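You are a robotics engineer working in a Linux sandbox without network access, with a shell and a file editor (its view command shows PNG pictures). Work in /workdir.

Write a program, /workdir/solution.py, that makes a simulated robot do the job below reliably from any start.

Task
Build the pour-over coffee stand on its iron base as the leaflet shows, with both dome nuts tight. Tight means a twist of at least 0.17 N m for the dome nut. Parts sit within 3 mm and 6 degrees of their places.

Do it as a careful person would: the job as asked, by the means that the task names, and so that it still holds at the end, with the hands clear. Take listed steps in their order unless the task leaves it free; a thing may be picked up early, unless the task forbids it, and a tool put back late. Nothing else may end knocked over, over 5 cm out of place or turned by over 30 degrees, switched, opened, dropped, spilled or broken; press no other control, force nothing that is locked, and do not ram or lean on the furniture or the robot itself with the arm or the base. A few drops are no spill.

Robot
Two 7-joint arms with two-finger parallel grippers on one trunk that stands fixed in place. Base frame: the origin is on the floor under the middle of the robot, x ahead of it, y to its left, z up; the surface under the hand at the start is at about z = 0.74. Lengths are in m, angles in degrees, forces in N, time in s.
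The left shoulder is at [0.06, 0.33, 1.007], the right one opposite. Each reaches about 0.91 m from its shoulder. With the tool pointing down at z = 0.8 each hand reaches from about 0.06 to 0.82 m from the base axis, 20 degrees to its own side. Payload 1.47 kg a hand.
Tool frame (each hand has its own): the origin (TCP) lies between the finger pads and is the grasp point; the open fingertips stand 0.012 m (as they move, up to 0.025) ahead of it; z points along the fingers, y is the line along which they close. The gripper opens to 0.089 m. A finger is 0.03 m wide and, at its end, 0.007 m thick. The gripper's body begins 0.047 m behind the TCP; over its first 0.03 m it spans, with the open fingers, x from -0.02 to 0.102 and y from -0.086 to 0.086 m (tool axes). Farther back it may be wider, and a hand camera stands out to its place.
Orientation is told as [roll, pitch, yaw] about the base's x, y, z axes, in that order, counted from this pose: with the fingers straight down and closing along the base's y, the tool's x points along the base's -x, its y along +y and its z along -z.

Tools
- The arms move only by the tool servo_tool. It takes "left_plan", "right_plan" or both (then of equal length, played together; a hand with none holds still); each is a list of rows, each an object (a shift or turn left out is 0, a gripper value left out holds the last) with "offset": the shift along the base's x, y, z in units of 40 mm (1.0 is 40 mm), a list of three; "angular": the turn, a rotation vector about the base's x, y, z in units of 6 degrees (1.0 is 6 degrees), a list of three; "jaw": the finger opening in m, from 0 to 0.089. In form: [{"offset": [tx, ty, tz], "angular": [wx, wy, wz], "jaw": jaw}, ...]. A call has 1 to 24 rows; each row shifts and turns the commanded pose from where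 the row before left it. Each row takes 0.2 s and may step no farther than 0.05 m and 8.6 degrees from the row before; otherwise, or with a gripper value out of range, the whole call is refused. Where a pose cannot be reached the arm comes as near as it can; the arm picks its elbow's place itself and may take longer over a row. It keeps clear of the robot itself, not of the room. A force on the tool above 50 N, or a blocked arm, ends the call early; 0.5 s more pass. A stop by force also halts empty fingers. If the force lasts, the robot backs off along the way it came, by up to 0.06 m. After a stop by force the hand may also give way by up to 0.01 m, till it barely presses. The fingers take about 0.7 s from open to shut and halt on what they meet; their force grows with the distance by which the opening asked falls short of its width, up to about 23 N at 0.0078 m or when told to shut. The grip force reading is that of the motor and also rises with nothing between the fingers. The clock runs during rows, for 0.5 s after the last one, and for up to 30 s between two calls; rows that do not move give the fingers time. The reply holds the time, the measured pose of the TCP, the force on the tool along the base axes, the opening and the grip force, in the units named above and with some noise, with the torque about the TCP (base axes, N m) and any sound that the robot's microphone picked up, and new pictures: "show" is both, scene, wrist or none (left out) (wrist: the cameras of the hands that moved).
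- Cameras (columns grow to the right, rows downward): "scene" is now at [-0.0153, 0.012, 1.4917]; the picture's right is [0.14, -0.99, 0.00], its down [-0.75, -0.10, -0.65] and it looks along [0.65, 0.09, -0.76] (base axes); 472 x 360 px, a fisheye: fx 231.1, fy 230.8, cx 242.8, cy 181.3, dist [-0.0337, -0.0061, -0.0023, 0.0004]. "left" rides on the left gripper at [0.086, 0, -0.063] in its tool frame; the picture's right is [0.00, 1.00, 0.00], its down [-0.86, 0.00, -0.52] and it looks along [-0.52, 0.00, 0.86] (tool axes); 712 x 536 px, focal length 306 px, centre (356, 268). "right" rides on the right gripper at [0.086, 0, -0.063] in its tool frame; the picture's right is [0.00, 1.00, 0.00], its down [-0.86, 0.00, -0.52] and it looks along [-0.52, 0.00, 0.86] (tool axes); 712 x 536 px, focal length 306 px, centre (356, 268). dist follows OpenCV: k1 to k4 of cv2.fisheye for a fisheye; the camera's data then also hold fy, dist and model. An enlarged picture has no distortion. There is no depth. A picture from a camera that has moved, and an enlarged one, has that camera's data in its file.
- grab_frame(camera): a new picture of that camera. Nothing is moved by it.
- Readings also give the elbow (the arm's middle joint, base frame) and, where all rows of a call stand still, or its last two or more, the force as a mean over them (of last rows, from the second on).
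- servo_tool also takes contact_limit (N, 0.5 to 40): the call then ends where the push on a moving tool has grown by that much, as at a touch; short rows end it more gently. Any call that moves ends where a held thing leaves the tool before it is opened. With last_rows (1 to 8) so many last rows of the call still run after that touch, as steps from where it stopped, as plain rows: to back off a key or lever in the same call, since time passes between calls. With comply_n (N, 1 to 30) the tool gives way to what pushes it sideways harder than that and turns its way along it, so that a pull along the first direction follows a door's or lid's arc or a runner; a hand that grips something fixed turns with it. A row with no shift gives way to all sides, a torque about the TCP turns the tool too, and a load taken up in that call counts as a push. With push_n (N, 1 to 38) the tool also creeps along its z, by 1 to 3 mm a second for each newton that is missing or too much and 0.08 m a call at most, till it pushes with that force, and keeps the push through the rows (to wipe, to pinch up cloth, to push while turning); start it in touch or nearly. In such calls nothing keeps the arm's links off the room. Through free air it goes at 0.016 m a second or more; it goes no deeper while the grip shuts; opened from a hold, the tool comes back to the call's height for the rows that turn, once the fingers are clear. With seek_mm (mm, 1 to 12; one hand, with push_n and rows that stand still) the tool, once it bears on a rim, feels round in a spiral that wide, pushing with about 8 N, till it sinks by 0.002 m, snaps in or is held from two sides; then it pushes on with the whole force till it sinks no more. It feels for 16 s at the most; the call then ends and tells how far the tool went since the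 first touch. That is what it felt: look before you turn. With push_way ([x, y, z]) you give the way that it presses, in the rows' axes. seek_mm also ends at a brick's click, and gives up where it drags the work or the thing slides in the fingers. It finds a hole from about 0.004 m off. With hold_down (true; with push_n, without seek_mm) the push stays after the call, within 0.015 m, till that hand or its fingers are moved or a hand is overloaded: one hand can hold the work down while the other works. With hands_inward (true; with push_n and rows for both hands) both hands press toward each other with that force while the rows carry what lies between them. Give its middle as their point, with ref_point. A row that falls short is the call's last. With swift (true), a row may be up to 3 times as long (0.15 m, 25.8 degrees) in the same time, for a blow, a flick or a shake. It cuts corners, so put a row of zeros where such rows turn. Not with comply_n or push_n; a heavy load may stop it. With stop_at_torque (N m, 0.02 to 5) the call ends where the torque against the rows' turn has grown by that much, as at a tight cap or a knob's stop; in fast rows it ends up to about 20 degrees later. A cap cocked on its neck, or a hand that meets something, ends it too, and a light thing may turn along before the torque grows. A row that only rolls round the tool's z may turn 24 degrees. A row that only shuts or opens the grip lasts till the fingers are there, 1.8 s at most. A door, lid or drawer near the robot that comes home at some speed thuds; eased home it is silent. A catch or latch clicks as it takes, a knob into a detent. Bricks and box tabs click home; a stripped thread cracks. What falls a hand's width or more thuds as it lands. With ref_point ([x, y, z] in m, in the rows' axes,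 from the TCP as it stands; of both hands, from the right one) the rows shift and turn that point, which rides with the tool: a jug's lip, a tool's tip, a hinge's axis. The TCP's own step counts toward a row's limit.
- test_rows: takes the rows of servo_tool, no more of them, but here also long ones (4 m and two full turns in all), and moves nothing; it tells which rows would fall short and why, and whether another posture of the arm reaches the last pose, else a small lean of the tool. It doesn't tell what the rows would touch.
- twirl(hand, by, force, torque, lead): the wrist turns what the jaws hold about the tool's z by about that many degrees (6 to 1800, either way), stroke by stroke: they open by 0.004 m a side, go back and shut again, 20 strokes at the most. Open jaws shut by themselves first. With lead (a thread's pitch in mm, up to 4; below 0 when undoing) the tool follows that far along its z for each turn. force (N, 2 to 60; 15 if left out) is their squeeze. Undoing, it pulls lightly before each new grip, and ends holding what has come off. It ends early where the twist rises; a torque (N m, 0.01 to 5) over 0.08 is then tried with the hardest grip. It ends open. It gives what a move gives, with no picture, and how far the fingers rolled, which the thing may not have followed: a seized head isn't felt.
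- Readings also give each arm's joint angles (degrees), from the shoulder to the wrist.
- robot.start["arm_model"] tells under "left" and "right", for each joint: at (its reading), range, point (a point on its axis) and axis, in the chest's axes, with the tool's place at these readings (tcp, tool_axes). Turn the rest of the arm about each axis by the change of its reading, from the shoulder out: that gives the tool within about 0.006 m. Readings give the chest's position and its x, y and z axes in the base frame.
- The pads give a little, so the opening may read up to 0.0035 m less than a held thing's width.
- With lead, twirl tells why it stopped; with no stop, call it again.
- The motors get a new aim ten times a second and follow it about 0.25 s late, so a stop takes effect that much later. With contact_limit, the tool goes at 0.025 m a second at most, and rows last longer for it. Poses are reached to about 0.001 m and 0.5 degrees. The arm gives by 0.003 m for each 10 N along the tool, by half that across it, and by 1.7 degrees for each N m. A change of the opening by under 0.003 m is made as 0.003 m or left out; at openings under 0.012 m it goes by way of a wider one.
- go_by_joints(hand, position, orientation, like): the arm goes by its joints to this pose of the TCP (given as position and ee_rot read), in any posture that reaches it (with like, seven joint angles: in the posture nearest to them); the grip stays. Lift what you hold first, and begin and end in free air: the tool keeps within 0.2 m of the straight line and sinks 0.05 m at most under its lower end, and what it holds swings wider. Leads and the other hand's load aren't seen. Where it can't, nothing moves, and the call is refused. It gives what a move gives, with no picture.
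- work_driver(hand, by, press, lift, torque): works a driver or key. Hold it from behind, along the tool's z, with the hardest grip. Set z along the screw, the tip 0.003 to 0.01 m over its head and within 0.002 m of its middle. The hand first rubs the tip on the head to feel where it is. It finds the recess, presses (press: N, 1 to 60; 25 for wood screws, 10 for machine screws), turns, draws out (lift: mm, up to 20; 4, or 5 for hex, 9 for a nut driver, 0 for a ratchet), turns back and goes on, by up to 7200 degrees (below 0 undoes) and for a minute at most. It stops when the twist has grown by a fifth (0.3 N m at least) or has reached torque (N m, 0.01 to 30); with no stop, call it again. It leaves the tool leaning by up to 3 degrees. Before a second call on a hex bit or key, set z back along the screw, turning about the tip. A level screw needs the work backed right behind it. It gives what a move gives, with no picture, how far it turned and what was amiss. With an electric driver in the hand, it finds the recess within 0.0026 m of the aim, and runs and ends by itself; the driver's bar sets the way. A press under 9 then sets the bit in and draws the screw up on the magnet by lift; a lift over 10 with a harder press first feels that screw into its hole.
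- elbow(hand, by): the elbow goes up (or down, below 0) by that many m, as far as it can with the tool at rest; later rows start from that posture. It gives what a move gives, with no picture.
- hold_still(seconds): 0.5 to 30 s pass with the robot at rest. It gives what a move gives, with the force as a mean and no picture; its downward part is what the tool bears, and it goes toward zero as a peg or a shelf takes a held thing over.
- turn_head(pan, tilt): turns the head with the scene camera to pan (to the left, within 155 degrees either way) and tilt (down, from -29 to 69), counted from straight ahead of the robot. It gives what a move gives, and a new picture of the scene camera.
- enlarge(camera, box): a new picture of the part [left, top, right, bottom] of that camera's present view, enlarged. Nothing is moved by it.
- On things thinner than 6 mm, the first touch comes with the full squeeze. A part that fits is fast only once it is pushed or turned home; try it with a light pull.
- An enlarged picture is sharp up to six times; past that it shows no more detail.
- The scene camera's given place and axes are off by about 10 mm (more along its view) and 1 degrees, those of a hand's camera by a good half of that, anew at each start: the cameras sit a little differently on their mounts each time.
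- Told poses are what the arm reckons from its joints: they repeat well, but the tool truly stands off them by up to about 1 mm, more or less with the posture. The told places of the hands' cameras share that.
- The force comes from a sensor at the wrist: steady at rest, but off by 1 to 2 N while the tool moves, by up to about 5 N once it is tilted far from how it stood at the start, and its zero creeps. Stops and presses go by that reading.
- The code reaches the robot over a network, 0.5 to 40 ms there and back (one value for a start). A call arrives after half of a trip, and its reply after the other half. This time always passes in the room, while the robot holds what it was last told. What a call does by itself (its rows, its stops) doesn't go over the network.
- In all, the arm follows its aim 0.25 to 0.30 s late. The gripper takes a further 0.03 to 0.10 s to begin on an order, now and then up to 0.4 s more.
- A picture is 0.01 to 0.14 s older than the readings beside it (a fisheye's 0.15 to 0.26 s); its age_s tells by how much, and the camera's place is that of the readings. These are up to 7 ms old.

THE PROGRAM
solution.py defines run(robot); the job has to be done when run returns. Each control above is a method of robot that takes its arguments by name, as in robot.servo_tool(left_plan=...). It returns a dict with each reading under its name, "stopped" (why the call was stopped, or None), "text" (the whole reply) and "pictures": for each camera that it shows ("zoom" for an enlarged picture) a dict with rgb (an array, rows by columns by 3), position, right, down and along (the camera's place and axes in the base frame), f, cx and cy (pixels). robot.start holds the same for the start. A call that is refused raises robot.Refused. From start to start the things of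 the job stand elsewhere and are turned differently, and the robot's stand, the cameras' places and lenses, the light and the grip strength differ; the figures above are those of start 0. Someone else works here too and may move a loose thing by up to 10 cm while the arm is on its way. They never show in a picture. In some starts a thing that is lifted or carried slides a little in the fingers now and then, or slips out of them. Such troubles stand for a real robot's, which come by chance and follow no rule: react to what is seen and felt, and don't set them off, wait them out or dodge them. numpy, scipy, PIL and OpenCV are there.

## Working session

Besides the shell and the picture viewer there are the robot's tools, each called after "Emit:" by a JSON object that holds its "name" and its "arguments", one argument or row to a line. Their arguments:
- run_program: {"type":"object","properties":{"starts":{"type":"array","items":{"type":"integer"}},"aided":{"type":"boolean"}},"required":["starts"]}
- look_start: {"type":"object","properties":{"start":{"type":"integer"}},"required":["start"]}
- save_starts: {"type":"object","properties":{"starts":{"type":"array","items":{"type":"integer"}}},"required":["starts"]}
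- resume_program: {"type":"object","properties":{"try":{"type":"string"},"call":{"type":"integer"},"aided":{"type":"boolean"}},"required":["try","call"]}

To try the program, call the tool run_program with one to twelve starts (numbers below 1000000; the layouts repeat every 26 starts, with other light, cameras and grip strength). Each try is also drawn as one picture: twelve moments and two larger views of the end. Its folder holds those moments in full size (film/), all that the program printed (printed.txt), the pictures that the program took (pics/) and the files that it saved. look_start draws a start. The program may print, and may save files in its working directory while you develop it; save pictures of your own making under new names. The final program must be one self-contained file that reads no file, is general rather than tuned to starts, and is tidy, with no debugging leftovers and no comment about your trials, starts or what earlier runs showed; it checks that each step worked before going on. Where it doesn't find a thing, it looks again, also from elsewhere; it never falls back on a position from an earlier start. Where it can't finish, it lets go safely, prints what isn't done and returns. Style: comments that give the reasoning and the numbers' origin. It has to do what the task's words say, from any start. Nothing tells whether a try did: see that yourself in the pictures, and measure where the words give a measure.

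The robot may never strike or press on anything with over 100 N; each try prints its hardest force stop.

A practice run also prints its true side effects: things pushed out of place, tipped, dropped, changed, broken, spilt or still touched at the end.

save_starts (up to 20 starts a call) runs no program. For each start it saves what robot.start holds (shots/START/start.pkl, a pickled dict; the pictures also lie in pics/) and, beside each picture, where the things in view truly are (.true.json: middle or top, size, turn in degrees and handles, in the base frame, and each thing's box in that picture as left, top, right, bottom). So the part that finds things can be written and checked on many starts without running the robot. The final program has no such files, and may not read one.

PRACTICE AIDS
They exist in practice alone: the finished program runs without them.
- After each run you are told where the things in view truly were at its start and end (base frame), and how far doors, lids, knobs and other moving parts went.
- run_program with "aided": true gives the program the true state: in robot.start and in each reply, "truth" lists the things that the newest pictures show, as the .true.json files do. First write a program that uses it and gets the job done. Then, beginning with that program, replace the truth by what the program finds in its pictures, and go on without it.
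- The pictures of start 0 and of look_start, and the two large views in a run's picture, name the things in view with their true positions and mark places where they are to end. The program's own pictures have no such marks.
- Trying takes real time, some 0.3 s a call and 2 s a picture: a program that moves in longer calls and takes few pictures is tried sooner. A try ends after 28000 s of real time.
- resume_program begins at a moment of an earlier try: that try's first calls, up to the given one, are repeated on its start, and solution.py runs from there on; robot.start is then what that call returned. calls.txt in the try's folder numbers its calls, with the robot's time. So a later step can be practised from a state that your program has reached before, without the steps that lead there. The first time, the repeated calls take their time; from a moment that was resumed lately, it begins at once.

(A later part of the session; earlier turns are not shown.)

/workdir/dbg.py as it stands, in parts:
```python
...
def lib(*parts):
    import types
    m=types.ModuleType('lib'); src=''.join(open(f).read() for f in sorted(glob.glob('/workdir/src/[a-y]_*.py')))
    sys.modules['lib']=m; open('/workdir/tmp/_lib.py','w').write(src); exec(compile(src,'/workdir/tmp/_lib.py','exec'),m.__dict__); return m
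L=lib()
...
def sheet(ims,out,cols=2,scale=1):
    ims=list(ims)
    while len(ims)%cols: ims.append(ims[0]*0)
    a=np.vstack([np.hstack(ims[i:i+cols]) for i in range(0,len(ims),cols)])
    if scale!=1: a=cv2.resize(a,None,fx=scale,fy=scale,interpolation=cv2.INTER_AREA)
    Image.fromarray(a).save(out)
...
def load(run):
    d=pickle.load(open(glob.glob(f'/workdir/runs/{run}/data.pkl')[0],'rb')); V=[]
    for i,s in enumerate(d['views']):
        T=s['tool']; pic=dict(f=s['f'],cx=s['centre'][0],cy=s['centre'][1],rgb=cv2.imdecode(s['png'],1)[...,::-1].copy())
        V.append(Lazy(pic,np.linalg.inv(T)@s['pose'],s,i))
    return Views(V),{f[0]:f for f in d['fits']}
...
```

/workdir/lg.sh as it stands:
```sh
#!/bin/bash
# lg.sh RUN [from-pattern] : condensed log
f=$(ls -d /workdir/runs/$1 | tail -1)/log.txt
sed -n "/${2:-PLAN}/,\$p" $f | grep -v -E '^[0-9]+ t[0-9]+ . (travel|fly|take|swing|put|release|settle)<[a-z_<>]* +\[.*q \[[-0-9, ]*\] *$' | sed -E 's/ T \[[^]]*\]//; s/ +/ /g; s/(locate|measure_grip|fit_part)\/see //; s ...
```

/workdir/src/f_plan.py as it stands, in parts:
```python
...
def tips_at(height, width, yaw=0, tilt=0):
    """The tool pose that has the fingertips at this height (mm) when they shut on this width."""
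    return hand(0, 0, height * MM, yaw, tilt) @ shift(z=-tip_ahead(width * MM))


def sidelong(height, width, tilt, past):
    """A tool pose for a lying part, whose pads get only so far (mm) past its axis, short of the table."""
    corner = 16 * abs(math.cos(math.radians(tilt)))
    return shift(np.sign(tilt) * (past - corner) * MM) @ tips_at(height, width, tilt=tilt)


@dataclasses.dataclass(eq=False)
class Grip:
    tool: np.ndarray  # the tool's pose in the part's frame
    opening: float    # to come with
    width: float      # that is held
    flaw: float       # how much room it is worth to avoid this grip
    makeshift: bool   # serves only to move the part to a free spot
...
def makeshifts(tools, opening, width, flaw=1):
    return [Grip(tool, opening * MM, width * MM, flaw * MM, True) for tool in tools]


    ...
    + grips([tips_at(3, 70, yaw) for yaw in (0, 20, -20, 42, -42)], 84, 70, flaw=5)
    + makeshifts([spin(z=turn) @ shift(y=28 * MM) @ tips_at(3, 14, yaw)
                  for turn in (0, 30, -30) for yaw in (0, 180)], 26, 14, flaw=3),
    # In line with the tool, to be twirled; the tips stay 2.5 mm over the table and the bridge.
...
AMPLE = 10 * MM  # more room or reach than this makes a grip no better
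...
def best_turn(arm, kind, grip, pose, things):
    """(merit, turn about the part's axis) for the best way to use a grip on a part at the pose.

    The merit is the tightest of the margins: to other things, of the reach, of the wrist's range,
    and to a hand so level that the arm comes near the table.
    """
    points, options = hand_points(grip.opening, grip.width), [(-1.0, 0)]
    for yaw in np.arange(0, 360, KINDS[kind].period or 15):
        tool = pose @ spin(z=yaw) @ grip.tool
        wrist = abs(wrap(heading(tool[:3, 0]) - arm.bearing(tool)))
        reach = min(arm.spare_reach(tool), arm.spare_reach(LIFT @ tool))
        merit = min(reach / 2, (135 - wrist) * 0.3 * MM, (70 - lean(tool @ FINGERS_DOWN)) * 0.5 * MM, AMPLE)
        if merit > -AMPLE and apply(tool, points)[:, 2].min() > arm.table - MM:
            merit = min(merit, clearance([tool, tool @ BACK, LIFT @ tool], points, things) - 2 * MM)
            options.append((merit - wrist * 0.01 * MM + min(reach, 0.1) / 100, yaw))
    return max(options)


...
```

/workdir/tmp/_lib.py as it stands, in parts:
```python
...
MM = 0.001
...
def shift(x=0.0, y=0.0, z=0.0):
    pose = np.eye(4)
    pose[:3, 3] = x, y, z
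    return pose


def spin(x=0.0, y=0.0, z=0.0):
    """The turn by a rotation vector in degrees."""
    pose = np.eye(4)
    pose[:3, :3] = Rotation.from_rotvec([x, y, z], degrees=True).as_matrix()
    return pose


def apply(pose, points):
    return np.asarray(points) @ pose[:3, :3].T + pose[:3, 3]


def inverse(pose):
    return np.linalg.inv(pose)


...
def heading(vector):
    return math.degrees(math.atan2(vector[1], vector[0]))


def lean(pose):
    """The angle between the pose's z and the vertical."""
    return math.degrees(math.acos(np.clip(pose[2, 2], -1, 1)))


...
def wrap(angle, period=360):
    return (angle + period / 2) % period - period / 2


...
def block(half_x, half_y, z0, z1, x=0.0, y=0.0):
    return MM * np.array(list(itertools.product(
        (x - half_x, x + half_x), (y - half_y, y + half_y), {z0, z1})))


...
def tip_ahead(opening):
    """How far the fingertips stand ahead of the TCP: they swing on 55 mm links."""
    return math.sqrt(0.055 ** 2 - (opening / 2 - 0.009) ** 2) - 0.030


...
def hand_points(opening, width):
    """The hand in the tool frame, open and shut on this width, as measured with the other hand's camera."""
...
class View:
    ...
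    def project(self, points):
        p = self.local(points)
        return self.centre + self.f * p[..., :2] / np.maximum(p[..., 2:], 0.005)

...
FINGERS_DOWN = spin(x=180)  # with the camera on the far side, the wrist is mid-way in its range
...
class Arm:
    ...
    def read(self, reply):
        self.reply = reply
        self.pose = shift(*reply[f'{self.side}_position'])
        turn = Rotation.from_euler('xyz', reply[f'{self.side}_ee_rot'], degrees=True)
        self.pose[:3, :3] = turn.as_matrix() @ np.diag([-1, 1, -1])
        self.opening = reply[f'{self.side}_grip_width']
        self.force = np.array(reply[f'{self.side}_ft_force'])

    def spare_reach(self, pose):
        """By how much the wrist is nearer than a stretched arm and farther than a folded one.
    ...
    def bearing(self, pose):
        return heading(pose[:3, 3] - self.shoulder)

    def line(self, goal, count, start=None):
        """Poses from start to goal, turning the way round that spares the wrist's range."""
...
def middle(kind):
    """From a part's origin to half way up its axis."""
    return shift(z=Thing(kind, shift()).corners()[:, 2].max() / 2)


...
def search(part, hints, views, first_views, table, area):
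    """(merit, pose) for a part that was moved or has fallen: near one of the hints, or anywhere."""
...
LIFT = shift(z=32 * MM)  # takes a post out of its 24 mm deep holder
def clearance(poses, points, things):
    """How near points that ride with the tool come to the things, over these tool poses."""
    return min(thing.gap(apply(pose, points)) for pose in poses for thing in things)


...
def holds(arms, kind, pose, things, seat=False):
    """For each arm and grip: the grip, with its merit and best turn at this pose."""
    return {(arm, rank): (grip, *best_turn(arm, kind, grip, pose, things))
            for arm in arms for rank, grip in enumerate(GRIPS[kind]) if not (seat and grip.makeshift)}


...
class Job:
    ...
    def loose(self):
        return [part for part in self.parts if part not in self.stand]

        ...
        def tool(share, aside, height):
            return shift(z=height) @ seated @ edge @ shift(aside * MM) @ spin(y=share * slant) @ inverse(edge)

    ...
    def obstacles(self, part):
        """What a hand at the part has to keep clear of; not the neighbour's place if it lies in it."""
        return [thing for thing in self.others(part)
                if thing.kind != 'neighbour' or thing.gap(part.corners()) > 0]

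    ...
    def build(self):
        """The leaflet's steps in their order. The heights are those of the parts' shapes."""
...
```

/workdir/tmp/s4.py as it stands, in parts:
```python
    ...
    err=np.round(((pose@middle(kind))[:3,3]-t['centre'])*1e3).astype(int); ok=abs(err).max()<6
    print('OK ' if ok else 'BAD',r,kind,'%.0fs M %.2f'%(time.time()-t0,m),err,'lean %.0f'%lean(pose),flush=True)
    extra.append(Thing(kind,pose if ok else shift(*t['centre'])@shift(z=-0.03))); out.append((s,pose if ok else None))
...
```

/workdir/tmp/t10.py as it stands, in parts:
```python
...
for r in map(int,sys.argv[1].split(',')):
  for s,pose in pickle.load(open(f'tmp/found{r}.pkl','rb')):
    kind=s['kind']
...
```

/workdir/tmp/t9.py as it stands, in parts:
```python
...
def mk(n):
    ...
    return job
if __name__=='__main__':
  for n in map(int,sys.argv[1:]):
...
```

```bash
cd /workdir; rm -rf runs/020*/pics; cat > ov.sh <<'E'
#!/bin/bash
# ov.sh RUN : short overview of the eventful lines
for d in /workdir/runs/$1; do echo "== $(basename $d)"; grep -h "^PLAN\|TROUBLE\|^FOUND\|^TRUE\|^DROP\|^real\|Traceback\|Error" $d/log.txt | sed -E 's/\.[0-9]+( |\))/\1/g; s/ yaw / y/g; s/ lean / l/g' | uniq | cut -c1-${W:-150}; done
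E
chmod +x ov.sh; ./ov.sh "020_start[468]"
```

```text
== 020_start4
PLAN post left 11 grip 0 270 270 (760 151 748) y3 l0 
DROP at (682 166 962) y-35 l144.7
TROUBLE dropped on purpose
FOUND post (684 195 765) y-173 l99 0 was (759 151 747) y-82 l0.0
TRUE [([0.749, 0.203, 0.755], [0.737, 0.773]), ([0.769, 0.092, 0.814], [0.748, 0.88])]
PLAN post left 12 grip 0 0 270 (769 92 747) y4 l0 
DROP at (725 117 901) y4 l144.8
TROUBLE dropped on purpose
FOUND post (762 85 782) y-13 l98 0 was (769 92 747) y7 l0.0
TRUE [([0.749, 0.203, 0.755], [0.737, 0.773]), ([0.697, 0.092, 0.772], [0.754, 0.79])]
PLAN post left 10 grip 1 180 0 (762 85 782) y-13 l98 relay (430 223 738) y0 l0.0
PLAN post right 12 grip 0 90 270 (431 223 739) y0 l0 
TROUBLE the right arm ended 12 mm from its aim
TRUE [([0.749, 0.203, 0.755], [0.737, 0.773]), ([0.43, 0.223, 0.806], [0.74, 0.872])]
PLAN post right 12 grip 0 90 270 (429 223 739) y1 l0 
TROUBLE the right arm ended 11 mm from its aim
TRUE [([0.749, 0.203, 0.755], [0.737, 0.773]), ([0.43, 0.224, 0.806], [0.74, 0.872])]
PLAN post left 12 grip 0 270 270 (430 223 739) y0 l0 
PLAN post left -13 grip 22 0 0 (684 195 765) y-173 l99 relay (410 109 747) y-90 l90.0
TROUBLE no hand can get at the post and its place
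TRUE [([0.749, 0.203, 0.755], [0.737, 0.773]), ([0.651, 0.177, 0.82], [0.754, 0.886])]
PLAN post left -13 grip 22 0 0 (684 195 765) y-173 l99 relay (410 109 746) y-90 l90.0
TROUBLE no hand can get at the post and its place
TRUE [([0.749, 0.203, 0.755], [0.737, 0.773]), ([0.651, 0.177, 0.82], [0.754, 0.886])]
PLAN post left -13 grip 22 0 0 (684 195 766) y-173 l99 relay (410 109 747) y-90 l90.0
TROUBLE no hand can get at the post and its place
TRUE [([0.749, 0.203, 0.755], [0.737, 0.773]), ([0.651, 0.177, 0.82], [0.754, 0.886])]
PLAN post left -13 grip 22 0 0 (684 195 765) y-173 l99 relay (410 109 746) y-90 l90.0
TROUBLE no hand can get at the post and its place
TRUE [([0.749, 0.203, 0.755], [0.737, 0.773]), ([0.651, 0.177, 0.82], [0.754, 0.886])]
PLAN post left -13 grip 22 0 0 (684 195 766) y-173 l99 relay (410 109 747) y-90 l90.0
TROUBLE no hand can get at the post and its place
TRUE [([0.749, 0.203, 0.755], [0.737, 0.773]), ([0.651, 0.177, 0.82], [0.754, 0.886])]
PLAN post left -13 grip 22 0 0 (684 195 765) y-173 l99 relay (410 109 746) y-90 l90.0
TROUBLE no hand can get at the post and its place
TRUE [([0.749, 0.203, 0.755], [0.737, 0.773]), ([0.651, 0.177, 0.82], [0.754, 0.886])]
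PLAN post left -13 grip 22 0 0 (684 195 765) y-173 l99 relay (410 109 747) y-90 l90.0
TROUBLE no hand can get at the post and its place
TRUE [([0.749, 0.203, 0.755], [0.737, 0.773]), ([0.651, 0.177, 0.82], [0.754, 0.886])]
PLAN post left -13 grip 22 0 0 (684 195 766) y-173 l99 relay (410 109 746) y-90 l90.0
TROUBLE no hand can get at the post and its place
PLAN beaker left 12 grip 0 0 210 (724 270 739) y-3 l0 
DROP at (657 154 989) y-47 l165.1
TROUBLE dropped on purpose
FOUND beaker (708 161 777) y52 l82 0 was (724 270 739) y-1 l0.0
TRUE [([0.74, 0.193, 0.784], [0.737, 0.831])]
PLAN beaker left -1 grip 6 315 15 (708 161 777) y52 l82 relay (410 149 768) y-90 l90.0
TROUBLE the fingers met something on their way to the beaker
FOUND beaker (708 162 776) y78 l82 0 was (708 160 777) y-37 l82.9
TRUE [([0.742, 0.192, 0.784], [0.736, 0.831])]
PLAN beaker left -1 grip 6 315 15 (708 162 776) y78 l82 relay (410 149 768) y-90 l90.0
TROUBLE the fingers met something on their way to the beaker
FOUND beaker (715 154 765) y38 l75 0 was (708 161 776) y-38 l82.2
TRUE [([0.75, 0.181, 0.779], [0.727, 0.83])]
PLAN beaker left -6 grip 4 150 0 (715 154 765) y38 l75 relay (410 283 738) y0 l0.0
PLAN beaker right 12 grip 1 60 300 (408 283 739) y0 l0 
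real 1300 cpu 349 MB 341
== 020_start6
PLAN post left 9 grip 0 270 270 (772 48 747) y9 l0 
DROP at (684 -42 972) y-19 l144.9
TROUBLE dropped on purpose
FOUND post (705 -24 752) y-122 l0 0 was (773 49 746) y-83 l0.0
FOUND post (780 -9 746) y6 l0 0 was (779 -10 747) y5 l0.0
TRUE [([0.706, -0.024, 0.82], [0.754, 0.886]), ([0.78, -0.011, 0.814], [0.748, 0.88])]
PLAN post right 12 grip 0 180 270 (705 -24 752) y-122 l0 
PLAN post right 12 grip 0 0 270 (780 -9 746) y6 l0 
PLAN beaker left 12 grip 0 315 210 (350 42 740) y-1 l0 
PLAN bridge right 10 grip 1 0 0 (520 -12 752) y87 l0 
PLAN nut right 10 grip 0 45 285 (548 162 740) y-0 l0 
PLAN nut left 10 grip 0 45 240 (713 142 740) y0 l0 
PLAN dripper right 12 grip 0 45 345 (579 -192 739) y-1 l0 
PLAN filter right 12 grip 0 45 0 (713 -225 739) y0 l0 
DROP at (631 -72 1040) y70 l158.9
TROUBLE dropped on purpose
FOUND filter (664 -379 721) y97 l43 0 was (713 -224 739) y45 l0.0
FOUND filter (534 440 737) y100 l44 0 was (713 -224 739) y45 l0.0
FOUND filter (529 443 736) y89 l45 0 was (713 -224 739) y45 l0.0
TRUE [([0.651, -0.349, 0.772], [0.74, 0.804])]
TROUBLE the filter is nowhere to be seen
real 724 cpu 201 MB 477
== 020_start8
PLAN post left 5 grip 0 0 270 (768 120 747) y-1 l0 
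PLAN post left 12 grip 0 0 270 (767 60 747) y0 l0 
PLAN beaker left 12 grip 0 345 210 (652 243 739) y1 l0 
DROP at (643 148 988) y-36 l164.9
TROUBLE dropped on purpose
FOUND beaker (597 212 766) y-103 l88 0 was (652 243 740) y-14 l0.0
FOUND nut (550 236 740) y-0 l0 0 was (551 232 740) y-0 l0.0
TRUE [([0.554, 0.2, 0.77], [0.728, 0.812])]
PLAN beaker right 2 grip 4 180 90 (597 212 766) y-103 l88 relay (550 -165 739) y0 l0.0
PLAN beaker right 12 grip 0 15 330 (549 -163 739) y0 l0 
PLAN bridge left 11 grip 0 180 180 (513 83 753) y100 l0 
DROP at (631 59 912) y-88 l179.8
TROUBLE dropped on purpose
FOUND bridge (582 74 750) y-98 l20 0 was (513 83 753) y-79 l0.0
TRUE [([0.582, 0.075, 0.754], [0.735, 0.773])]
PLAN bridge left -12 grip 13 0 0 (582 74 750) y-98 l20 relay (450 255 739) y0 l0.0
TROUBLE no hand can get at the bridge and its place
TRUE [([0.582, 0.075, 0.754], [0.735, 0.773])]
PLAN bridge left -11 grip 13 0 0 (582 74 750) y-98 l20 relay (450 255 739) y0 l0.0
TROUBLE no hand can get at the bridge and its place
TRUE [([0.582, 0.075, 0.754], [0.735, 0.773])]
PLAN bridge left -12 grip 13 0 0 (582 74 751) y-98 l20 relay (450 255 739) y0 l0.0
TROUBLE no hand can get at the bridge and its place
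TRUE [([0.582, 0.075, 0.754], [0.735, 0.773])]
PLAN bridge left -12 grip 13 0 0 (582 74 750) y-98 l20 relay (450 255 739) y0 l0.0
TROUBLE no hand can get at the bridge and its place
TRUE [([0.582, 0.075, 0.754], [0.735, 0.773])]
PLAN bridge left -12 grip 13 0 0 (582 74 750) y-98 l20 relay (450 255 739) y0 l0.0
TROUBLE no hand can get at the bridge and its place
TRUE [([0.582, 0.075, 0.754], [0.735, 0.773])]
PLAN bridge left -12 grip 13 0 0 (582 74 750) y-98 l20 relay (450 255 739) y0 l0.0
TROUBLE no hand can get at the bridge and its place
TRUE [([0.582, 0.075, 0.754], [0.735, 0.773])]
PLAN bridge left -11 grip 13 0 0 (582 74 750) y-98 l20 relay (450 255 739) y0 l0.0
TROUBLE no hand can get at the bridge and its place
real 602 cpu 101 MB 328
```

```bash
cd /workdir && ./ov.sh "020_start[15]"; ./ov.sh 020_start11
```

```text
== 020_start1
PLAN post left 11 grip 0 270 270 (763 112 747) y7 l0 
DROP at (762 114 880) y-82 l145.0
TROUBLE dropped on purpose
FOUND post (771 50 747) y9 l0 0 was (770 51 747) y0 l0.0
TRUE [([0.763, 0.113, 0.814], [0.748, 0.88]), ([0.771, 0.053, 0.814], [0.748, 0.88])]
PLAN post left 11 grip 0 0 270 (763 113 746) y-84 l0 
PLAN post right 12 grip 0 0 270 (771 50 747) y9 l0 
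PLAN beaker left 12 grip 0 315 210 (381 57 740) y0 l0 
DROP at (381 58 846) y-46 l164.9
TROUBLE dropped on purpose
TRUE [([0.38, 0.057, 0.786], [0.74, 0.832])]
PLAN beaker right 12 grip 0 90 330 (380 56 740) y-47 l0 
PLAN bridge left 10 grip 0 180 180 (499 10 752) y86 l0 
DROP at (642 39 914) y-92 l179.8
TROUBLE dropped on purpose
FOUND bridge (557 39 738) y-86 l0 0 was (499 12 752) y-93 l0.0
TRUE [([0.557, 0.041, 0.744], [0.74, 0.748])]
PLAN bridge right -5 grip 14 0 180 (557 39 738) y-86 l0 relay (410 32 738) y0 l0.0
PLAN bridge left 6 grip 6 0 180 (410 32 738) y0 l0 
PLAN nut right 10 grip 0 45 120 (493 132 738) y0 l0 
PLAN nut left 10 grip 0 345 75 (613 210 739) y0 l0 
PLAN dripper left 12 grip 0 345 105 (518 -167 739) y2 l0 
DROP at (527 -123 975) y-12 l160.2
TROUBLE dropped on purpose
FOUND dripper (527 -163 767) y-131 l76 0 was (518 -166 738) y-12 l0.0
TRUE [([0.52, -0.192, 0.777], [0.708, 0.846])]
PLAN dripper right 11 grip 3 210 180 (527 -163 767) y-131 l76 relay (461 -148 768) y180 l76.0
PLAN dripper left 9 grip 0 90 105 (461 -147 768) y180 l76 
PLAN filter right 12 grip 0 105 75 (699 -180 740) y-0 l0 
DROP at (650 -192 1014) y105 l159.0
TROUBLE dropped on purpose
FOUND filter (633 -197 758) y-161 l69 0 was (698 -180 739) y104 l0.0
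TRUE [([0.604, -0.202, 0.771], [0.714, 0.829])]
PLAN filter left 12 grip 0 105 0 (633 -197 758) y-161 l69 
real 786 cpu 146 MB 337
== 020_start5
PLAN post left 5 grip 0 0 270 (766 80 748) y-1 l0 
PLAN post left 12 grip 0 0 270 (763 20 748) y-1 l0 
PLAN beaker right 12 grip 0 15 330 (596 92 740) y0 l0 
PLAN bridge left 5 grip 1 180 180 (546 -56 753) y95 l0 
DROP at (545 -52 945) y-84 l168.1
TROUBLE dropped on purpose
FOUND bridge (572 -52 740) y-84 l0 0 was (546 -56 753) y-84 l0.0
TRUE []
PLAN bridge left -7 grip 14 180 180 (572 -52 740) y-84 l0 relay (410 113 739) y0 l0.0
TROUBLE the fingers closed to 0 mm on the bridge
TRUE [([0.572, -0.052, 0.744], [0.74, 0.748])]
PLAN bridge right -6 grip 15 0 0 (572 -52 739) y96 l0 relay (410 113 739) y0 l0.0
TROUBLE the fingers met something on their way to the bridge
TRUE [([0.572, -0.052, 0.744], [0.74, 0.748])]
PLAN bridge left -7 grip 12 0 180 (572 -52 740) y96 l0 relay (410 113 740) y0 l0.0
PLAN bridge right 6 grip 6 0 0 (410 112 740) y0 l0 
PLAN nut right 10 grip 0 45 285 (410 19 740) y0 l0 
TROUBLE a part slipped out of the right hand
TRUE [([0.412, 0.018, 0.75], [0.74, 0.761]), ([0.506, 0.13, 0.75], [0.74, 0.761])]
PLAN nut right 10 grip 0 0 285 (411 18 741) y43 l0 
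PLAN nut left 10 grip 0 330 240 (506 129 741) y-0 l0 
PLAN dripper right 12 grip 0 30 330 (452 -230 740) y-3 l0 
PLAN filter right 12 grip 0 60 0 (618 -272 739) y2 l0 
DROP at (574 -248 960) y62 l158.9
TROUBLE dropped on purpose
FOUND filter (583 -254 758) y144 l69 0 was (619 -272 740) y62 l0.0
TRUE [([0.557, -0.24, 0.771], [0.702, 0.841])]
PLAN filter left 12 grip 0 105 330 (583 -254 758) y144 l69 
real 720 cpu 87 MB 333
== 020_start11
PLAN post right 7 grip 0 90 270 (768 -62 747) y-4 l0 
DROP at (768 -61 879) y85 l145.1
TROUBLE dropped on purpose
TRUE [([0.773, -0.002, 0.814], [0.748, 0.88]), ([0.768, -0.062, 0.814], [0.748, 0.88])]
PLAN post right 7 grip 0 0 270 (769 -62 746) y85 l0 
PLAN post left 12 grip 0 0 270 (773 -2 749) y-5 l0 
PLAN beaker left 12 grip 0 330 210 (705 120 739) y1 l0 
TROUBLE the filter is not where it was
FOUND filter (687 -299 739) y-3 l0 0 was (723 -226 740) y-2 l0.0
TRUE [([0.705, 0.121, 0.786], [0.74, 0.832])]
PLAN beaker left 12 grip 0 0 210 (705 120 739) y-28 l0 
DROP at (705 120 847) y-30 l165.0
TROUBLE dropped on purpose
TRUE [([0.707, 0.117, 0.786], [0.74, 0.832])]
PLAN beaker left 12 grip 0 345 210 (706 116 739) y-30 l0 
PLAN bridge right 11 grip 0 0 0 (537 -106 752) y97 l0 
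DROP at (640 -80 915) y88 l179.9
TROUBLE dropped on purpose
FOUND bridge (593 -88 749) y91 l20 0 was (536 -107 752) y98 l0.0
TRUE [([0.592, -0.089, 0.754], [0.737, 0.771])]
PLAN bridge right -7 grip 16 180 180 (593 -88 749) y91 l20 relay (430 -167 738) y0 l0.0
PLAN bridge right 6 grip 6 0 0 (430 -167 739) y0 l0 
PLAN nut right 10 grip 0 45 285 (472 128 741) y-1 l0 
PLAN nut left 10 grip 0 315 255 (443 -24 742) y0 l0 
PLAN dripper right 12 grip 0 0 330 (527 -284 739) y3 l0 
DROP at (540 -206 976) y13 l160.2
TROUBLE dropped on purpose
FOUND dripper (490 -242 767) y77 l76 0 was (526 -285 738) y3 l0.0
TRUE [([0.473, -0.216, 0.777], [0.711, 0.843])]
PLAN dripper right 9 grip 1 105 90 (490 -242 767) y77 l76 
PLAN filter right 12 grip 0 15 240 (687 -299 740) y-3 l0 
real 755 cpu 115 MB 361
```

```bash
cd /workdir && for d in runs/0{09,10,11,12,13,14,15,16,17,18,19,20}_*; do [ -f $d/log.txt ] || continue; python3 - $d <<'E'
import sys,re
L=open(sys.argv[1]+'/log.txt').read().split('\n'); kind=None; n=0; tg=0; out=[]
for l in L:
    m=re.match(r'PLAN (\w+)',l)
    if m: kind=m.group(1)
    m=re.match(r'\d+ t(\d+) . set_jaw<take',l)
    if m: tg=int(m.group(1)); n+=1
    if 'left the tool' in l:
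        m=re.match(r'\d+ t(\d+) (.) (\S+).*?\[(.*?)\]',l)
        nxt=L[L.index(l)+1]
        if 'DROP' in nxt: continue
        out.append(f'{kind} +{int(m.group(1))-tg}s t{m.group(1)} {m.group(3)} z{m.group(4).split(",")[2]}')
    if 'GRIP' in l:
        v=[float(x) for x in re.findall(r'-?\d+\.\d*',l)]
        if len(v)>=6 and (max(map(abs,v[:3]))>2.6 or max(map(abs,v[3:6]))>3): out.append(f'slide {kind} {v}')
print(sys.argv[1][5:],n,'grasps',out)
E
done
```

```text
010_start3 9 grasps ['nut +6s t221 travel<put z 927.7']
010_start4 10 grasps []
011_start4 1 grasps []
012_start0 6 grasps ['slide post [-3.2, 0.3, 2.0, -0.1, 0.5, -0.0]', 'slide post [-3.5, 0.5, 2.1, 0.1, 0.6, 0.1]']
012_start1 8 grasps ['slide post [-3.8, 0.2, 2.4, 0.1, 0.5, 0.1]', 'slide post [-4.2, -0.2, 2.3, -0.1, 0.8, -0.0]']
012_start2 6 grasps ['slide post [-3.5, -0.1, 2.1, 0.2, 0.5, 0.1]', 'bridge +2s t206 take<fetch z 797.2']
012_start5 8 grasps ['slide post [-3.3, -0.7, 2.3, -0.0, 0.5, -0.0]', 'slide post [-4.3, -0.7, 2.9, 0.1, 0.7, 0.1]']
013_start0 0 grasps []
014_start0 10 grasps []
014_start10 9 grasps ['slide beaker [-2.9, -0.5, 4.8, 0.1, 0.5, 0.0]', 'slide bridge [-0.3, 0.1, 3.4, 0.0, 0.7, 2.6]']
014_start11 4 grasps []
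014_start12 4 grasps []
014_start2 2 grasps []
014_start27 4 grasps []
014_start3 8 grasps []
014_start4 4 grasps []
014_start6 3 grasps []
014_start7 8 grasps []
014_start8 4 grasps []
014_start9 8 grasps []
015_start7 0 grasps []
016_start7 0 grasps []
017_start0 1 grasps []
017_start12 1 grasps []
017_start3 1 grasps ['post +4s t76 travel<_put z 901.4']
017_start4 1 grasps []
018_start1 0 grasps []
018_start11 0 grasps []
018_start4 0 grasps []
018_start5 0 grasps []
018_start6 0 grasps []
018_start8 0 grasps []
019_start2 9 grasps []
019_start3 13 grasps ['bridge +1s t204 travel<put z 799.5', 'slide bridge [-0.7, 0.4, 3.4, -0.0, 0.5, -0.0]', 'nut +5s t692 travel<put z 926.2', 'nut +3s t764 travel<set_aside z 801.4', 'slide dripper [-1.6, 0.1, 9.2, 0.2, 0.1, -0.0]']
019_start7 9 grasps ['slide bridge [0.2, 0.0, 2.7, -0.2, 0.1, -4.3]', 'nut +3s t273 travel<put z 925.6']
019_start9 8 grasps []
020_start1 0 grasps []
020_start11 0 grasps []
020_start4 0 grasps ['slide post [-2.8, 0.3, 1.4, -0.0, 0.6, -0.0]', 'slide beaker [9.0, -1.2, -1.8, 0.2, -7.1, -0.3]']
020_start5 0 grasps ['slide bridge [1.2, 0.3, 2.3, -0.1, -1.0, -3.3]', 'slide bridge [-1.0, -0.3, -2.1, 0.1, 4.0, -0.5]', 'nut +479s t479 _sv<travel z 801.2', 'slide dripper [-0.3, 0.4, 6.2, 0.1, -1.1, -0.0]', 'slide filter [0.8, -0.8, 4.4, 0.3, -1.6, -0.0]']
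020_start6 0 grasps ['slide dripper [-0.0, -0.0, 6.9, 0.2, -1.6, 0.0]']
020_start8 0 grasps []Traceback (most recent call last):
  File "<stdin>", line 12, in <module>
AttributeError: 'NoneType' object has no attribute 'group'
```

```bash
cd /workdir && W=330 ./lg.sh 020_start4 "PLAN post right 12" | grep -v "try_pose\|look_again" | sed -n 1,14p; grep -n "ended 12 mm" -B6 runs/020_start4/log.txt | cut -c1-700
```

```text
PLAN post right 12.0 grip 0 90 270 (431.2 223.6 739.2) yaw 0.0 lean 0.0 
171 t278 L _sv<fly [474.2, 223.6, 1019.4] F [-0.6, -0.8, 0.3] jaw 30.0/0 q [-6, 33, 24, 69, 0, 124, 20] 
174 t284 R _sv<take [431.1, 208.8, 915.7] F [0.5, 0.2, 1.5] jaw 39.5/0 q [33, 24, 20, 106, 31, 26, -64] 
 fit#241 post v[49, 50] sup 0.79 n 244 moved [-0.1 0.3 -0.2] (432.0 223.9 738.6) yaw 90.2 lean 0.0
177 t285 R _sv<take [432.2, 209.1, 915.7] F [0.3, 0.4, 1.4] jaw 39.5/0 q [33, 24, 20, 105, 30, 26, -64] 
178 t288 R _sv<feel  [431.7, 209.4, 858.7] F [0.2, 0.3, 1.6] jaw 39.5/0 q [32, 30, 22, 107, 33, 19, -69] 
179 t290 R _sv<feel  [431.5, 224.3, 838.6] F [0.4, 0.3, 1.6] jaw 39.5/0 q [34, 35, 22, 104, 32, 17, -68] 
 fit#242 take/see post v[51] sup 0.84 n 138 moved [-0.2 -0.5 -0.2] (431.8 223.4 738.4) yaw 89.9 lean 0.0
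181 t291 R _sv<set_jaw [431.5, 223.4, 838.3] F [0.3, 0.3, 1.4] jaw 16.0/28 q [34, 34, 22, 104, 32, 17, -69] 
182 t293 R _sv<travel [432.1, 223.8, 870.7] F [0.3, 0.5, 1.1] jaw 16.0/28 q [34, 31, 21, 104, 30, 21, -66] 
183 t294 R _sv<travel [431.6, 223.8, 891.9] F [0.4, 0.5, 1.2] jaw 16.0/28 q [35, 28, 20, 104, 29, 23, -64] 
184 t298 R _sv<travel [626.1, 177.6, 892.1] F [0.1, 2.3, -1.7] jaw 16.0/27 q [75, 58, -47, 69, 16, 40, 43] 
185 t300 R _sv<travel [626.2, 177.4, 892.2] F [0.0, 2.2, -1.5] jaw 16.0/28 q [75, 58, -47, 69, 16, 40, 43] 
 fit#243 put/measure_grip post v[52, 53] sup 0.92 n 159 moved [ 0.1 0.4 -2.3] (627.1 177.1 790.2) yaw -0.4 lean 0.8
391-  fit#243 put/measure_grip post v[52, 53] sup 0.92 n 159 moved [ 0.1  0.4 -2.3] (627.1 177.1 790.2) yaw -0.4 lean 0.8
392-  GRIP [-2.  -0.3  1.4] [0.  0.5 0. ]
393-  fit#244 locate/see base v[52, 53] sup 0.94 n 947 moved [-0.2  0.3 -0.3] (650.9 101.9 739.4) yaw 89.9 lean 0.0
394-188 t301 R _sv<put  [651.7, 178.7, 894.9] F [0.0, 2.5, -1.1] T [-0.27, -0.12, -0.23] jaw 16.0/28 q [69, 61, -45, 60, 17, 44, 42]  
395-189 t302 R _sv<edge_in  [658.4, 185.2, 892.4] F [0.1, 1.9, -1.6] T [-0.27, -0.11, -0.16] jaw 16.0/28 q [56, 74, -41, 25, 16, 66, 43]  ['right hand out of reach, approached as far as the arm can: row 2 (row 2: the arm is stretched; short by 0.004 m and 2.0 degrees)']
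396-190 t303 R _sv<edge_in  [658.8, 184.9, 892.3] F [0.2, 1.8, -1.6] T [-0.24, -0.11, -0.15] jaw 16.0/27 q [56, 74, -41, 26, 16, 66, 43]  ['right hand out of reach, approached as far as the arm can: row 1 (row 1: the arm is stretched; short by 0.006 m and 4.0 degrees)']
397:TROUBLE the right arm ended 12 mm from its aim
```

```bash
cd /workdir && grep -n "FOUND post\|FOUND bridge\|FOUND beaker" -B1 runs/020_start{4,8}/log.txt | grep "fit#" | cut -c1-150; grep "FOUND filter" -B1 runs/020_start6/log.txt | cut -c1-200
```

```text
runs/020_start4/log.txt-196-  fit#123 <genexpr>/try_pose ? v[5, 3, 6, 1, 2] sup 0.01 n 503 moved [-0.   0.1  0. ] (794.5 209.2 746.1) yaw -9.0 lean 80
runs/020_start4/log.txt-352-  fit#237 <genexpr>/try_pose ? v[4, 11, 2, 13, 12] sup 0.03 n 483 moved [ 0.   0.1 -0. ] (651.9 97.3 764.9) yaw 173.8 lean
runs/020_start4/log.txt-961-  fit#439 <genexpr>/try_pose beaker v[5, 6, 3, 1, 4] sup 0.12 n 955 moved [-0.  -0.1  0. ] (774.1 225.1 788.5) yaw -95.2 l
runs/020_start4/log.txt-1099-  fit#540 <genexpr>/try_pose beaker v[5, 6, 1, 3, 4] sup 0.12 n 953 moved [ 0.   0.1 -0.1] (777.1 222.8 788.9) yaw -143.7
runs/020_start4/log.txt-1238-  fit#642 <genexpr>/try_pose beaker v[5, 4, 1, 11, 6] sup 0.13 n 886 moved [-0.1  0.1  0. ] (786.4 208.8 788.5) yaw -149.
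runs/020_start8/log.txt-276-  fit#139 <genexpr>/try_pose beaker v[1, 6, 0, 3, 2] sup 0.07 n 949 moved [-0.3  0.1  0. ] (508.6 188.0 769.5) yaw 103.6 l
runs/020_start8/log.txt-636-  fit#413 <genexpr>/try_pose bridge v[6, 2, 3, 1, 0] sup 0.02 n 819 moved [-0.1  0.1  0. ] (582.6 74.8 750.9) yaw -98.4 le
  fit#399 <genexpr>/try_pose ? v[8, 10, 13, 7, 12] sup 0.04 n 1033 moved [-0.   0.1 -0.1] (664.6 -379.6 720.9) yaw 97.1 lean 43.6
FOUND filter (664.6 -379.6 721.0) yaw 97.2 lean 43.5 0.4 was (713.6 -224.8 739.6) yaw 45.9 lean 0.0
--
  fit#489 <genexpr>/try_pose filter v[6, 1, 3, 2, 0] sup 0.38 n 305 moved [-0.1 -0.4 -0.4] (534.4 440.0 737.5) yaw 100.3 lean 43.9
FOUND filter (534.5 440.4 737.8) yaw 100.3 lean 44.0 0.37 was (713.6 -224.8 739.6) yaw 45.9 lean 0.0
--
  fit#578 <genexpr>/try_pose ? v[1, 6, 3, 2, 0] sup 0.29 n 728 moved [-0.3 -1.1 -1. ] (528.9 442.2 735.4) yaw 89.0 lean 45.0
FOUND filter (529.2 443.3 736.4) yaw 89.0 lean 45.5 0.37 was (713.6 -224.8 739.6) yaw 45.9 lean 0.0
```

```bash
cd /workdir && cat > tmp/t12.py <<'E'
# which constraint binds for dropped parts
import sys; sys.path.insert(0,'/workdir/tmp'); import t9
from t9 import *
import re
def cases(kinds):
    out=[]
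    for r in (1,4,5,6,8,11):
        for s,pose in pickle.load(open(f'tmp/found{r}.pkl','rb')):
            if pose is not None and s['kind'] in kinds: out.append((r,s['kind'],L.shift(z=0.74-s['arms'][s['arm']]['table'])@pose))
    for f in sorted(glob.glob('runs/02[0-9]_start*/data.pkl')):
        r=int(re.search(r'start(\d+)',f).group(1))%26
        if r>12: continue
        log=open(f.replace('data.pkl','log.txt')).read().split('\n'); F={x[0]:x for x in pickle.load(open(f,'rb'))['fits']}
        seen=[]
        for i,l in enumerate(log):
            if l.startswith('FOUND') and l.split()[1] in kinds and float(l.split(' was')[0].split()[-1])>0.45:
                p=np.array([float(x) for x in re.search(r'\((.*?)\)',l).group(1).split()])/1e3
                T=min((x[7] for x in F.values()),key=lambda T:np.linalg.norm(T[:3,3]-p))
                if all(np.linalg.norm(p-q)>0.02 for q in seen): out.append((r,l.split()[1],T)); seen.append(p)
    return out
def setup(r,kind,pose):
    job=mk(r); t9.out=[]; res=[]
    def fit_part(seat):
        parts=[p for p in job.loose() if p.kind==seat.kind]
        if seat.kind==kind and len(parts)==1:
            parts[0].pose=pose; res.extend([parts[0],seat]); raise StopIteration
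        parts[0].pose=seat.pose(); job.stand.append(parts[0]); return parts[0]
    job.fit_part=fit_part
    try: job.build()
    except StopIteration: pass
    return job,*res
if __name__=='__main__':
  for r,kind,pose in cases(sys.argv[1:]):
    job,part,seat=setup(r,kind,pose); things=job.obstacles(part); t=time.time()
    H=L.holds(job.arms,kind,pose,things); t=time.time()-t
    (arm,rank),(g,m,turn)=max(H.items(),key=lambda kv:kv[1][1]); tool=pose@L.spin(z=turn)@g.tool; P=L.hand_points(g.opening,g.width)
    gaps={th.kind:round(L.clearance([tool,tool@L.BACK,L.LIFT@tool],P,[th])*1e3) for th in things}
    gaps={k:v for k,v in sorted(((th.kind,round(L.clearance([tool,tool@L.BACK,L.LIFT@tool],P,[th])*1e3)) for th in things),key=lambda kv:-kv[1]) if v<8}
    rel=L.inverse(job.stand[0].pose)@pose@L.middle(kind)
    print(r,kind,'mid',np.round(rel[:3,3]*1e3),'lean %.0f'%L.lean(pose),'| %.1f'%(m*1e3),arm.side,rank,'wrist %.0f'%L.wrap(L.heading(tool[:3,0])-arm.bearing(tool)),'reach %.0f'%(arm.spare_reach(tool)*1e3),'tl %.0f'%L.lean(tool@L.FINGERS_DOWN),gaps,'%.1fs'%t)
E
python3 tmp/t12.py bridge post beaker filter dripper
```

```text
1 filter mid [185.  47.  33.] lean 0 | 10.4 right 1 wrist -56 reach 178 tl 21 {} 0.8s
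1 dripper mid [127. -69.  37.] lean 77 | -7.1 left 2 wrist -53 reach 140 tl 22 {'bridge': -4, 'post': -4, 'nut': -6} 0.5s
1 bridge mid [  1. -64.  15.] lean 17 | 7.3 left 14 wrist -29 reach 195 tl 17 {} 0.4s
1 beaker mid [ -31. -274.   28.] lean 90 | 10.8 left 7 wrist 15 reach 163 tl 11 {} 0.2s
1 post mid [-103.  115.   41.] lean 90 | 7.7 left 6 wrist 3 reach 119 tl 25 {} 0.1s
1 post mid [50. 63. 20.] lean 79 | 1.2 right 2 wrist -25 reach 48 tl 19 {'post': 3} 0.3s
4 filter mid [156.  11.  31.] lean 70 | 10.3 left 0 wrist -71 reach 185 tl 49 {} 0.7s
4 dripper mid [152. -97.  36.] lean 77 | 10.8 left 4 wrist 21 reach 194 tl 41 {} 0.3s
4 bridge mid [ 38. -72.  13.] lean 17 | -4.2 right 16 wrist 26 reach 121 tl 17 {'base': 5, 'beaker': 3, 'post': -3} 0.4s
4 beaker mid [-25.  65.  41.] lean 95 | -3.7 left 6 wrist -24 reach 42 tl 15 {'post': 1, 'base': -1, 'holder': -2} 0.1s
4 post mid [ -8. 136.  40.] lean 104 | 9.9 left 6 wrist -20 reach 25 tl 13 {} 0.2s
5 filter mid [ 62. -73.  36.] lean 53 | 8.9 left 1 wrist -56 reach 193 tl 53 {} 0.8s
5 dripper mid [  78. -185.   33.] lean 0 | 11.0 right 1 wrist -0 reach 219 tl 20 {} 1.6s
5 bridge mid [ -23. -132.   18.] lean 0 | 1.6 right 10 wrist 10 reach 176 tl 0 {'rest': 3} 1.9s
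5 beaker mid [-136.  -44.   46.] lean 0 | 11.0 left 1 wrist -5 reach 239 tl 35 {} 3.0s
5 post mid [-53.  23.  24.] lean 89 | 1.4 right 2 wrist -15 reach 117 tl 30 {'base': 3} 0.6s
5 post mid [-100.  -15.   22.] lean 78 | -1.7 right 15 wrist 31 reach 186 tl 34 {'base': 0} 0.6s
6 filter mid [224.  15.  31.] lean 69 | 9.6 right 2 wrist -74 reach 130 tl 22 {} 0.2s
6 dripper mid [ 116. -168.   36.] lean 76 | 7.8 left 0 wrist -13 reach 108 tl 56 {} 0.6s
6 bridge mid [ -2. -83.  12.] lean 13 | 0.5 left 13 wrist -21 reach 142 tl 13 {'base': 5, 'post': 2, 'beaker': 2} 0.5s
6 beaker mid [-134. -277.   30.] lean 92 | 10.7 left 7 wrist -31 reach 105 tl 16 {} 0.3s
6 post mid [45. 79.  9.] lean 91 | -4.7 left 20 wrist -44 reach -1 tl 24 {'base': 6, 'holder': -2} 0.3s
6 post mid [  6. 126.  40.] lean 90 | 5.6 right 6 wrist 28 reach 41 tl 25 {} 0.2s
8 filter mid [90. 78. 31.] lean 69 | 0.2 right 4 wrist 38 reach 70 tl 48 {'base': 3, 'neighbour': 2} 0.3s
8 dripper mid [ 122. -203.   34.] lean 74 | 10.7 right 3 wrist 29 reach 230 tl 23 {} 0.6s
8 bridge mid [-10. -26.  24.] lean 0 | -18.6 left 9 wrist -20 reach 95 tl 0 {'base': 3, 'post': 1, 'beaker': -17} 0.8s
8 beaker mid [-294.   34.   30.] lean 89 | 10.2 left 6 wrist 76 reach 172 tl 15 {} 0.1s
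8 post mid [-118.   28.    8.] lean 90 | -0.8 left 5 wrist 26 reach 63 tl 2 {'beaker': 5, 'base': 1} 0.5s
11 filter mid [-80. -93.  31.] lean 70 | -6.4 right 2 wrist 29 reach 79 tl 21 {'base': -2, 'bridge': -3, 'nut': -4, 'post': -5} 0.1s
11 dripper mid [-258.   88.   36.] lean 76 | 10.7 left 4 wrist -8 reach 73 tl 39 {} 0.4s
11 bridge mid [-11.  73.  13.] lean 15 | -1.0 right 16 wrist 33 reach 182 tl 15 {'post': 3, 'base': 3, 'beaker': 0} 0.4s
11 beaker mid [209.  30.  28.] lean 88 | 10.5 left 7 wrist -46 reach 105 tl 3 {} 0.1s
11 post mid [  -9. -163.   63.] lean 62 | 10.3 right 26 wrist -30 reach 63 tl 34 {} 0.7s
11 post mid [ 62. -72.  67.] lean 0 | 11.0 right 0 wrist -0 reach 101 tl 35 {} 0.2s
1 post mid [-36. 115.  73.] lean 0 | 10.4 left 0 wrist 30 reach 70 tl 35 {} 0.3s
1 bridge mid [-17. -98.   3.] lean 0 | -3.3 right 14 wrist 87 reach 78 tl 0 {'base': 0, 'beaker': -1} 0.5s
1 dripper mid [ 218. -127.   36.] lean 76 | 10.5 left 2 wrist -54 reach 127 tl 24 {} 0.5s
1 filter mid [225. -43.  30.] lean 69 | 10.6 right 3 wrist 1 reach 62 tl 21 {} 0.4s
11 filter mid [-245.  -48.   32.] lean 0 | 10.9 right 0 wrist 5 reach 102 tl 21 {} 0.4s
11 bridge mid [-42.  62.  13.] lean 20 | -5.1 right 16 wrist 40 reach 202 tl 20 {'base': 3, 'beaker': 3, 'post': -4} 0.1s
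11 dripper mid [-177.  172.   35.] lean 76 | 10.3 right 3 wrist -72 reach 217 tl 14 {} 0.5s
4 post mid [-102.   98.   15.] lean 99 | -10.1 left 22 wrist 18 reach -18 tl 20 {'base': 4, 'holder': 2, 'beaker': -4} 0.2s
4 post mid [ 9. 46. 32.] lean 99 | 5.8 left 25 wrist 14 reach 28 tl 19 {} 0.6s
4 beaker mid [-93.  90.  43.] lean 83 | -1.4 left 6 wrist 56 reach 160 tl 44 {'post': 0} 0.3s
5 bridge mid [-18. -91.   4.] lean 0 | -4.8 left 14 wrist -15 reach 94 tl 0 {'rest': -4} 0.5s
5 filter mid [ 170. -116.   30.] lean 69 | 10.6 right 3 wrist -38 reach 119 tl 22 {} 0.6s
6 post mid [24. 38. 78.] lean 0 | 4.2 right 0 wrist 33 reach 117 tl 35 {'post': 6} 0.3s
6 post mid [ 18. 114.  73.] lean 0 | 10.4 right 0 wrist -18 reach 59 tl 35 {} 0.4s
8 beaker mid [-171.  -90.   28.] lean 88 | 2.3 right 4 wrist -30 reach 118 tl 33 {'nut': 5, 'rest': 4} 0.2s
8 bridge mid [-45. -64.  15.] lean 20 | -7.8 right 10 wrist 2 reach 132 tl 20 {'base': 5, 'post': 5, 'rest': 3, 'beaker': -7} 0.2s
```

```bash
cd /workdir && python3 - <<'E'
p='src/f_plan.py'; s=open(p).read()
old=s[s.index("def sidelong("):s.index("@dataclasses.dataclass")]
new='''def sidelong(height, width, tilt, past):
    """A tool pose for a lying part, whose pads get only so far (mm) past its axis, short of the table."""
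    corner = 16 * abs(math.cos(math.radians(tilt)))
    return shift(np.sign(tilt) * (past - corner) * MM) @ tips_at(height, width, tilt=tilt)


def tiptoe(height, width, yaw, tilt):
    """A tilted tool pose that grips with the pads' lower corners, at this height (mm) and 7 mm off the middle."""
    return spin(z=yaw) @ shift(np.sign(tilt) * 9 * MM) @ tips_at(height + 16 * abs(math.sin(math.radians(tilt))), width, tilt=tilt)


'''
s=s.replace(old,new)
s=s.replace("""    + makeshifts([spin(z=turn) @ shift(y=28 * MM) @ tips_at(3, 14, yaw)
                  for turn in (0, 30, -30) for yaw in (0, 180)], 26, 14, flaw=3),""","""    + makeshifts([tiptoe(1.5, 70, yaw, tilt) for yaw in (25, -25, 50, -50) for tilt in (25, -25)], 80, 70, flaw=2)
    + makeshifts([spin(z=turn) @ shift(y=28 * MM) @ tips_at(3, 14, yaw)
                  for turn in (0, 30, -30) for yaw in (0, 180)], 26, 14, flaw=3),""")
s=s.replace("""        merit = min(reach / 2, (135 - wrist) * 0.3 * MM, (70 - lean(tool @ FINGERS_DOWN)) * 0.5 * MM, AMPLE)""",
"""        merit = min(reach / 2, np.interp(wrist, (100, 135, 165, 180), (10, 0, -2, -20)) * MM,
                    (70 - lean(tool @ FINGERS_DOWN)) * 0.5 * MM, AMPLE)""")
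open(p,'w').write(s)
E
python3 tmp/t12.py bridge; python3 - <<'E'
import sys; sys.path.insert(0,'/workdir')
from dbg import *
for t in (25,-25):
    T=L.tiptoe(1.5,70,0,t); c=L.apply(T,[[x*1e-3,0.035,L.tip_ahead(0.07)] for x in (-16,16)]); print(t,np.round(c*1e3,1))
E
```

```text
1 bridge mid [  1. -64.  15.] lean 17 | 7.3 left 22 wrist -29 reach 195 tl 17 {} 0.9s
4 bridge mid [ 38. -72.  13.] lean 17 | -4.2 right 24 wrist 26 reach 121 tl 17 {'base': 5, 'beaker': 3, 'post': -3} 0.9s
5 bridge mid [ -23. -132.   18.] lean 0 | 1.6 right 10 wrist 10 reach 176 tl 0 {'rest': 3} 1.2s
6 bridge mid [ -2. -83.  12.] lean 13 | 1.8 left 15 wrist -2 reach 226 tl 37 {'rest': 3} 0.9s
8 bridge mid [-10. -26.  24.] lean 0 | -8.3 left 15 wrist -12 reach 188 tl 25 {'base': 5, 'post': -5, 'beaker': -7} 1.3s
11 bridge mid [-11.  73.  13.] lean 15 | 0.9 right 17 wrist 16 reach 214 tl 38 {'base': 2, 'rest': 2} 0.8s
1 bridge mid [-17. -98.   3.] lean 0 | -3.3 right 22 wrist 87 reach 78 tl 0 {'base': 0, 'beaker': -1} 1.0s
11 bridge mid [-42.  62.  13.] lean 20 | -4.4 right 17 wrist 26 reach 203 tl 41 {'base': 4, 'rest': -3} 0.4s
5 bridge mid [-18. -91.   4.] lean 0 | -4.8 left 22 wrist -15 reach 94 tl 0 {'rest': -4} 1.4s
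8 bridge mid [-45. -64.  15.] lean 20 | 1.4 right 17 wrist 0 reach 200 tl 44 {'rest': 7, 'base': 4, 'beaker': 2} 0.8s
25 [[ -5.5 -35.    1.5]
 [ 23.5 -35.   15. ]]
-25 [[-23.5 -35.   15. ]
 [  5.5 -35.    1.5]]
```

```bash
cd /workdir && cat > tmp/r1.py <<'E'
import sys; sys.path.insert(0,'/workdir')
from dbg import *
V,F=load('019_start3'); T=L.shift(.515,-.002,.7392)@L.spin(z=-57)
ims=[]
for i in (56,88,89,90):
    v=V[i]; im=cv2.resize(v.rgb,None,fx=3,fy=3,interpolation=cv2.INTER_CUBIC)
    for b in (L.block(6,16,0,14,x=56),L.block(6,16,0,14,x=-56),L.block(56,5,0,6)):
        uv=v.project(L.apply(T,b))*3
        for a in range(8):
            for c in range(a):
                if (abs(b[a]-b[c])>1e-6).sum()==1: cv2.line(im,tuple(uv[a].astype(int)),tuple(uv[c].astype(int)),(0,255,0),1)
    c=(v.project(T[:3,3])*3).astype(int); im=cv2.getRectSubPix(im,(700,700),tuple(map(float,c))); ims.append(im)
sheet(ims,'tmp/a.png',2)
E
python3 tmp/r1.py
```

```text
(no output)
```

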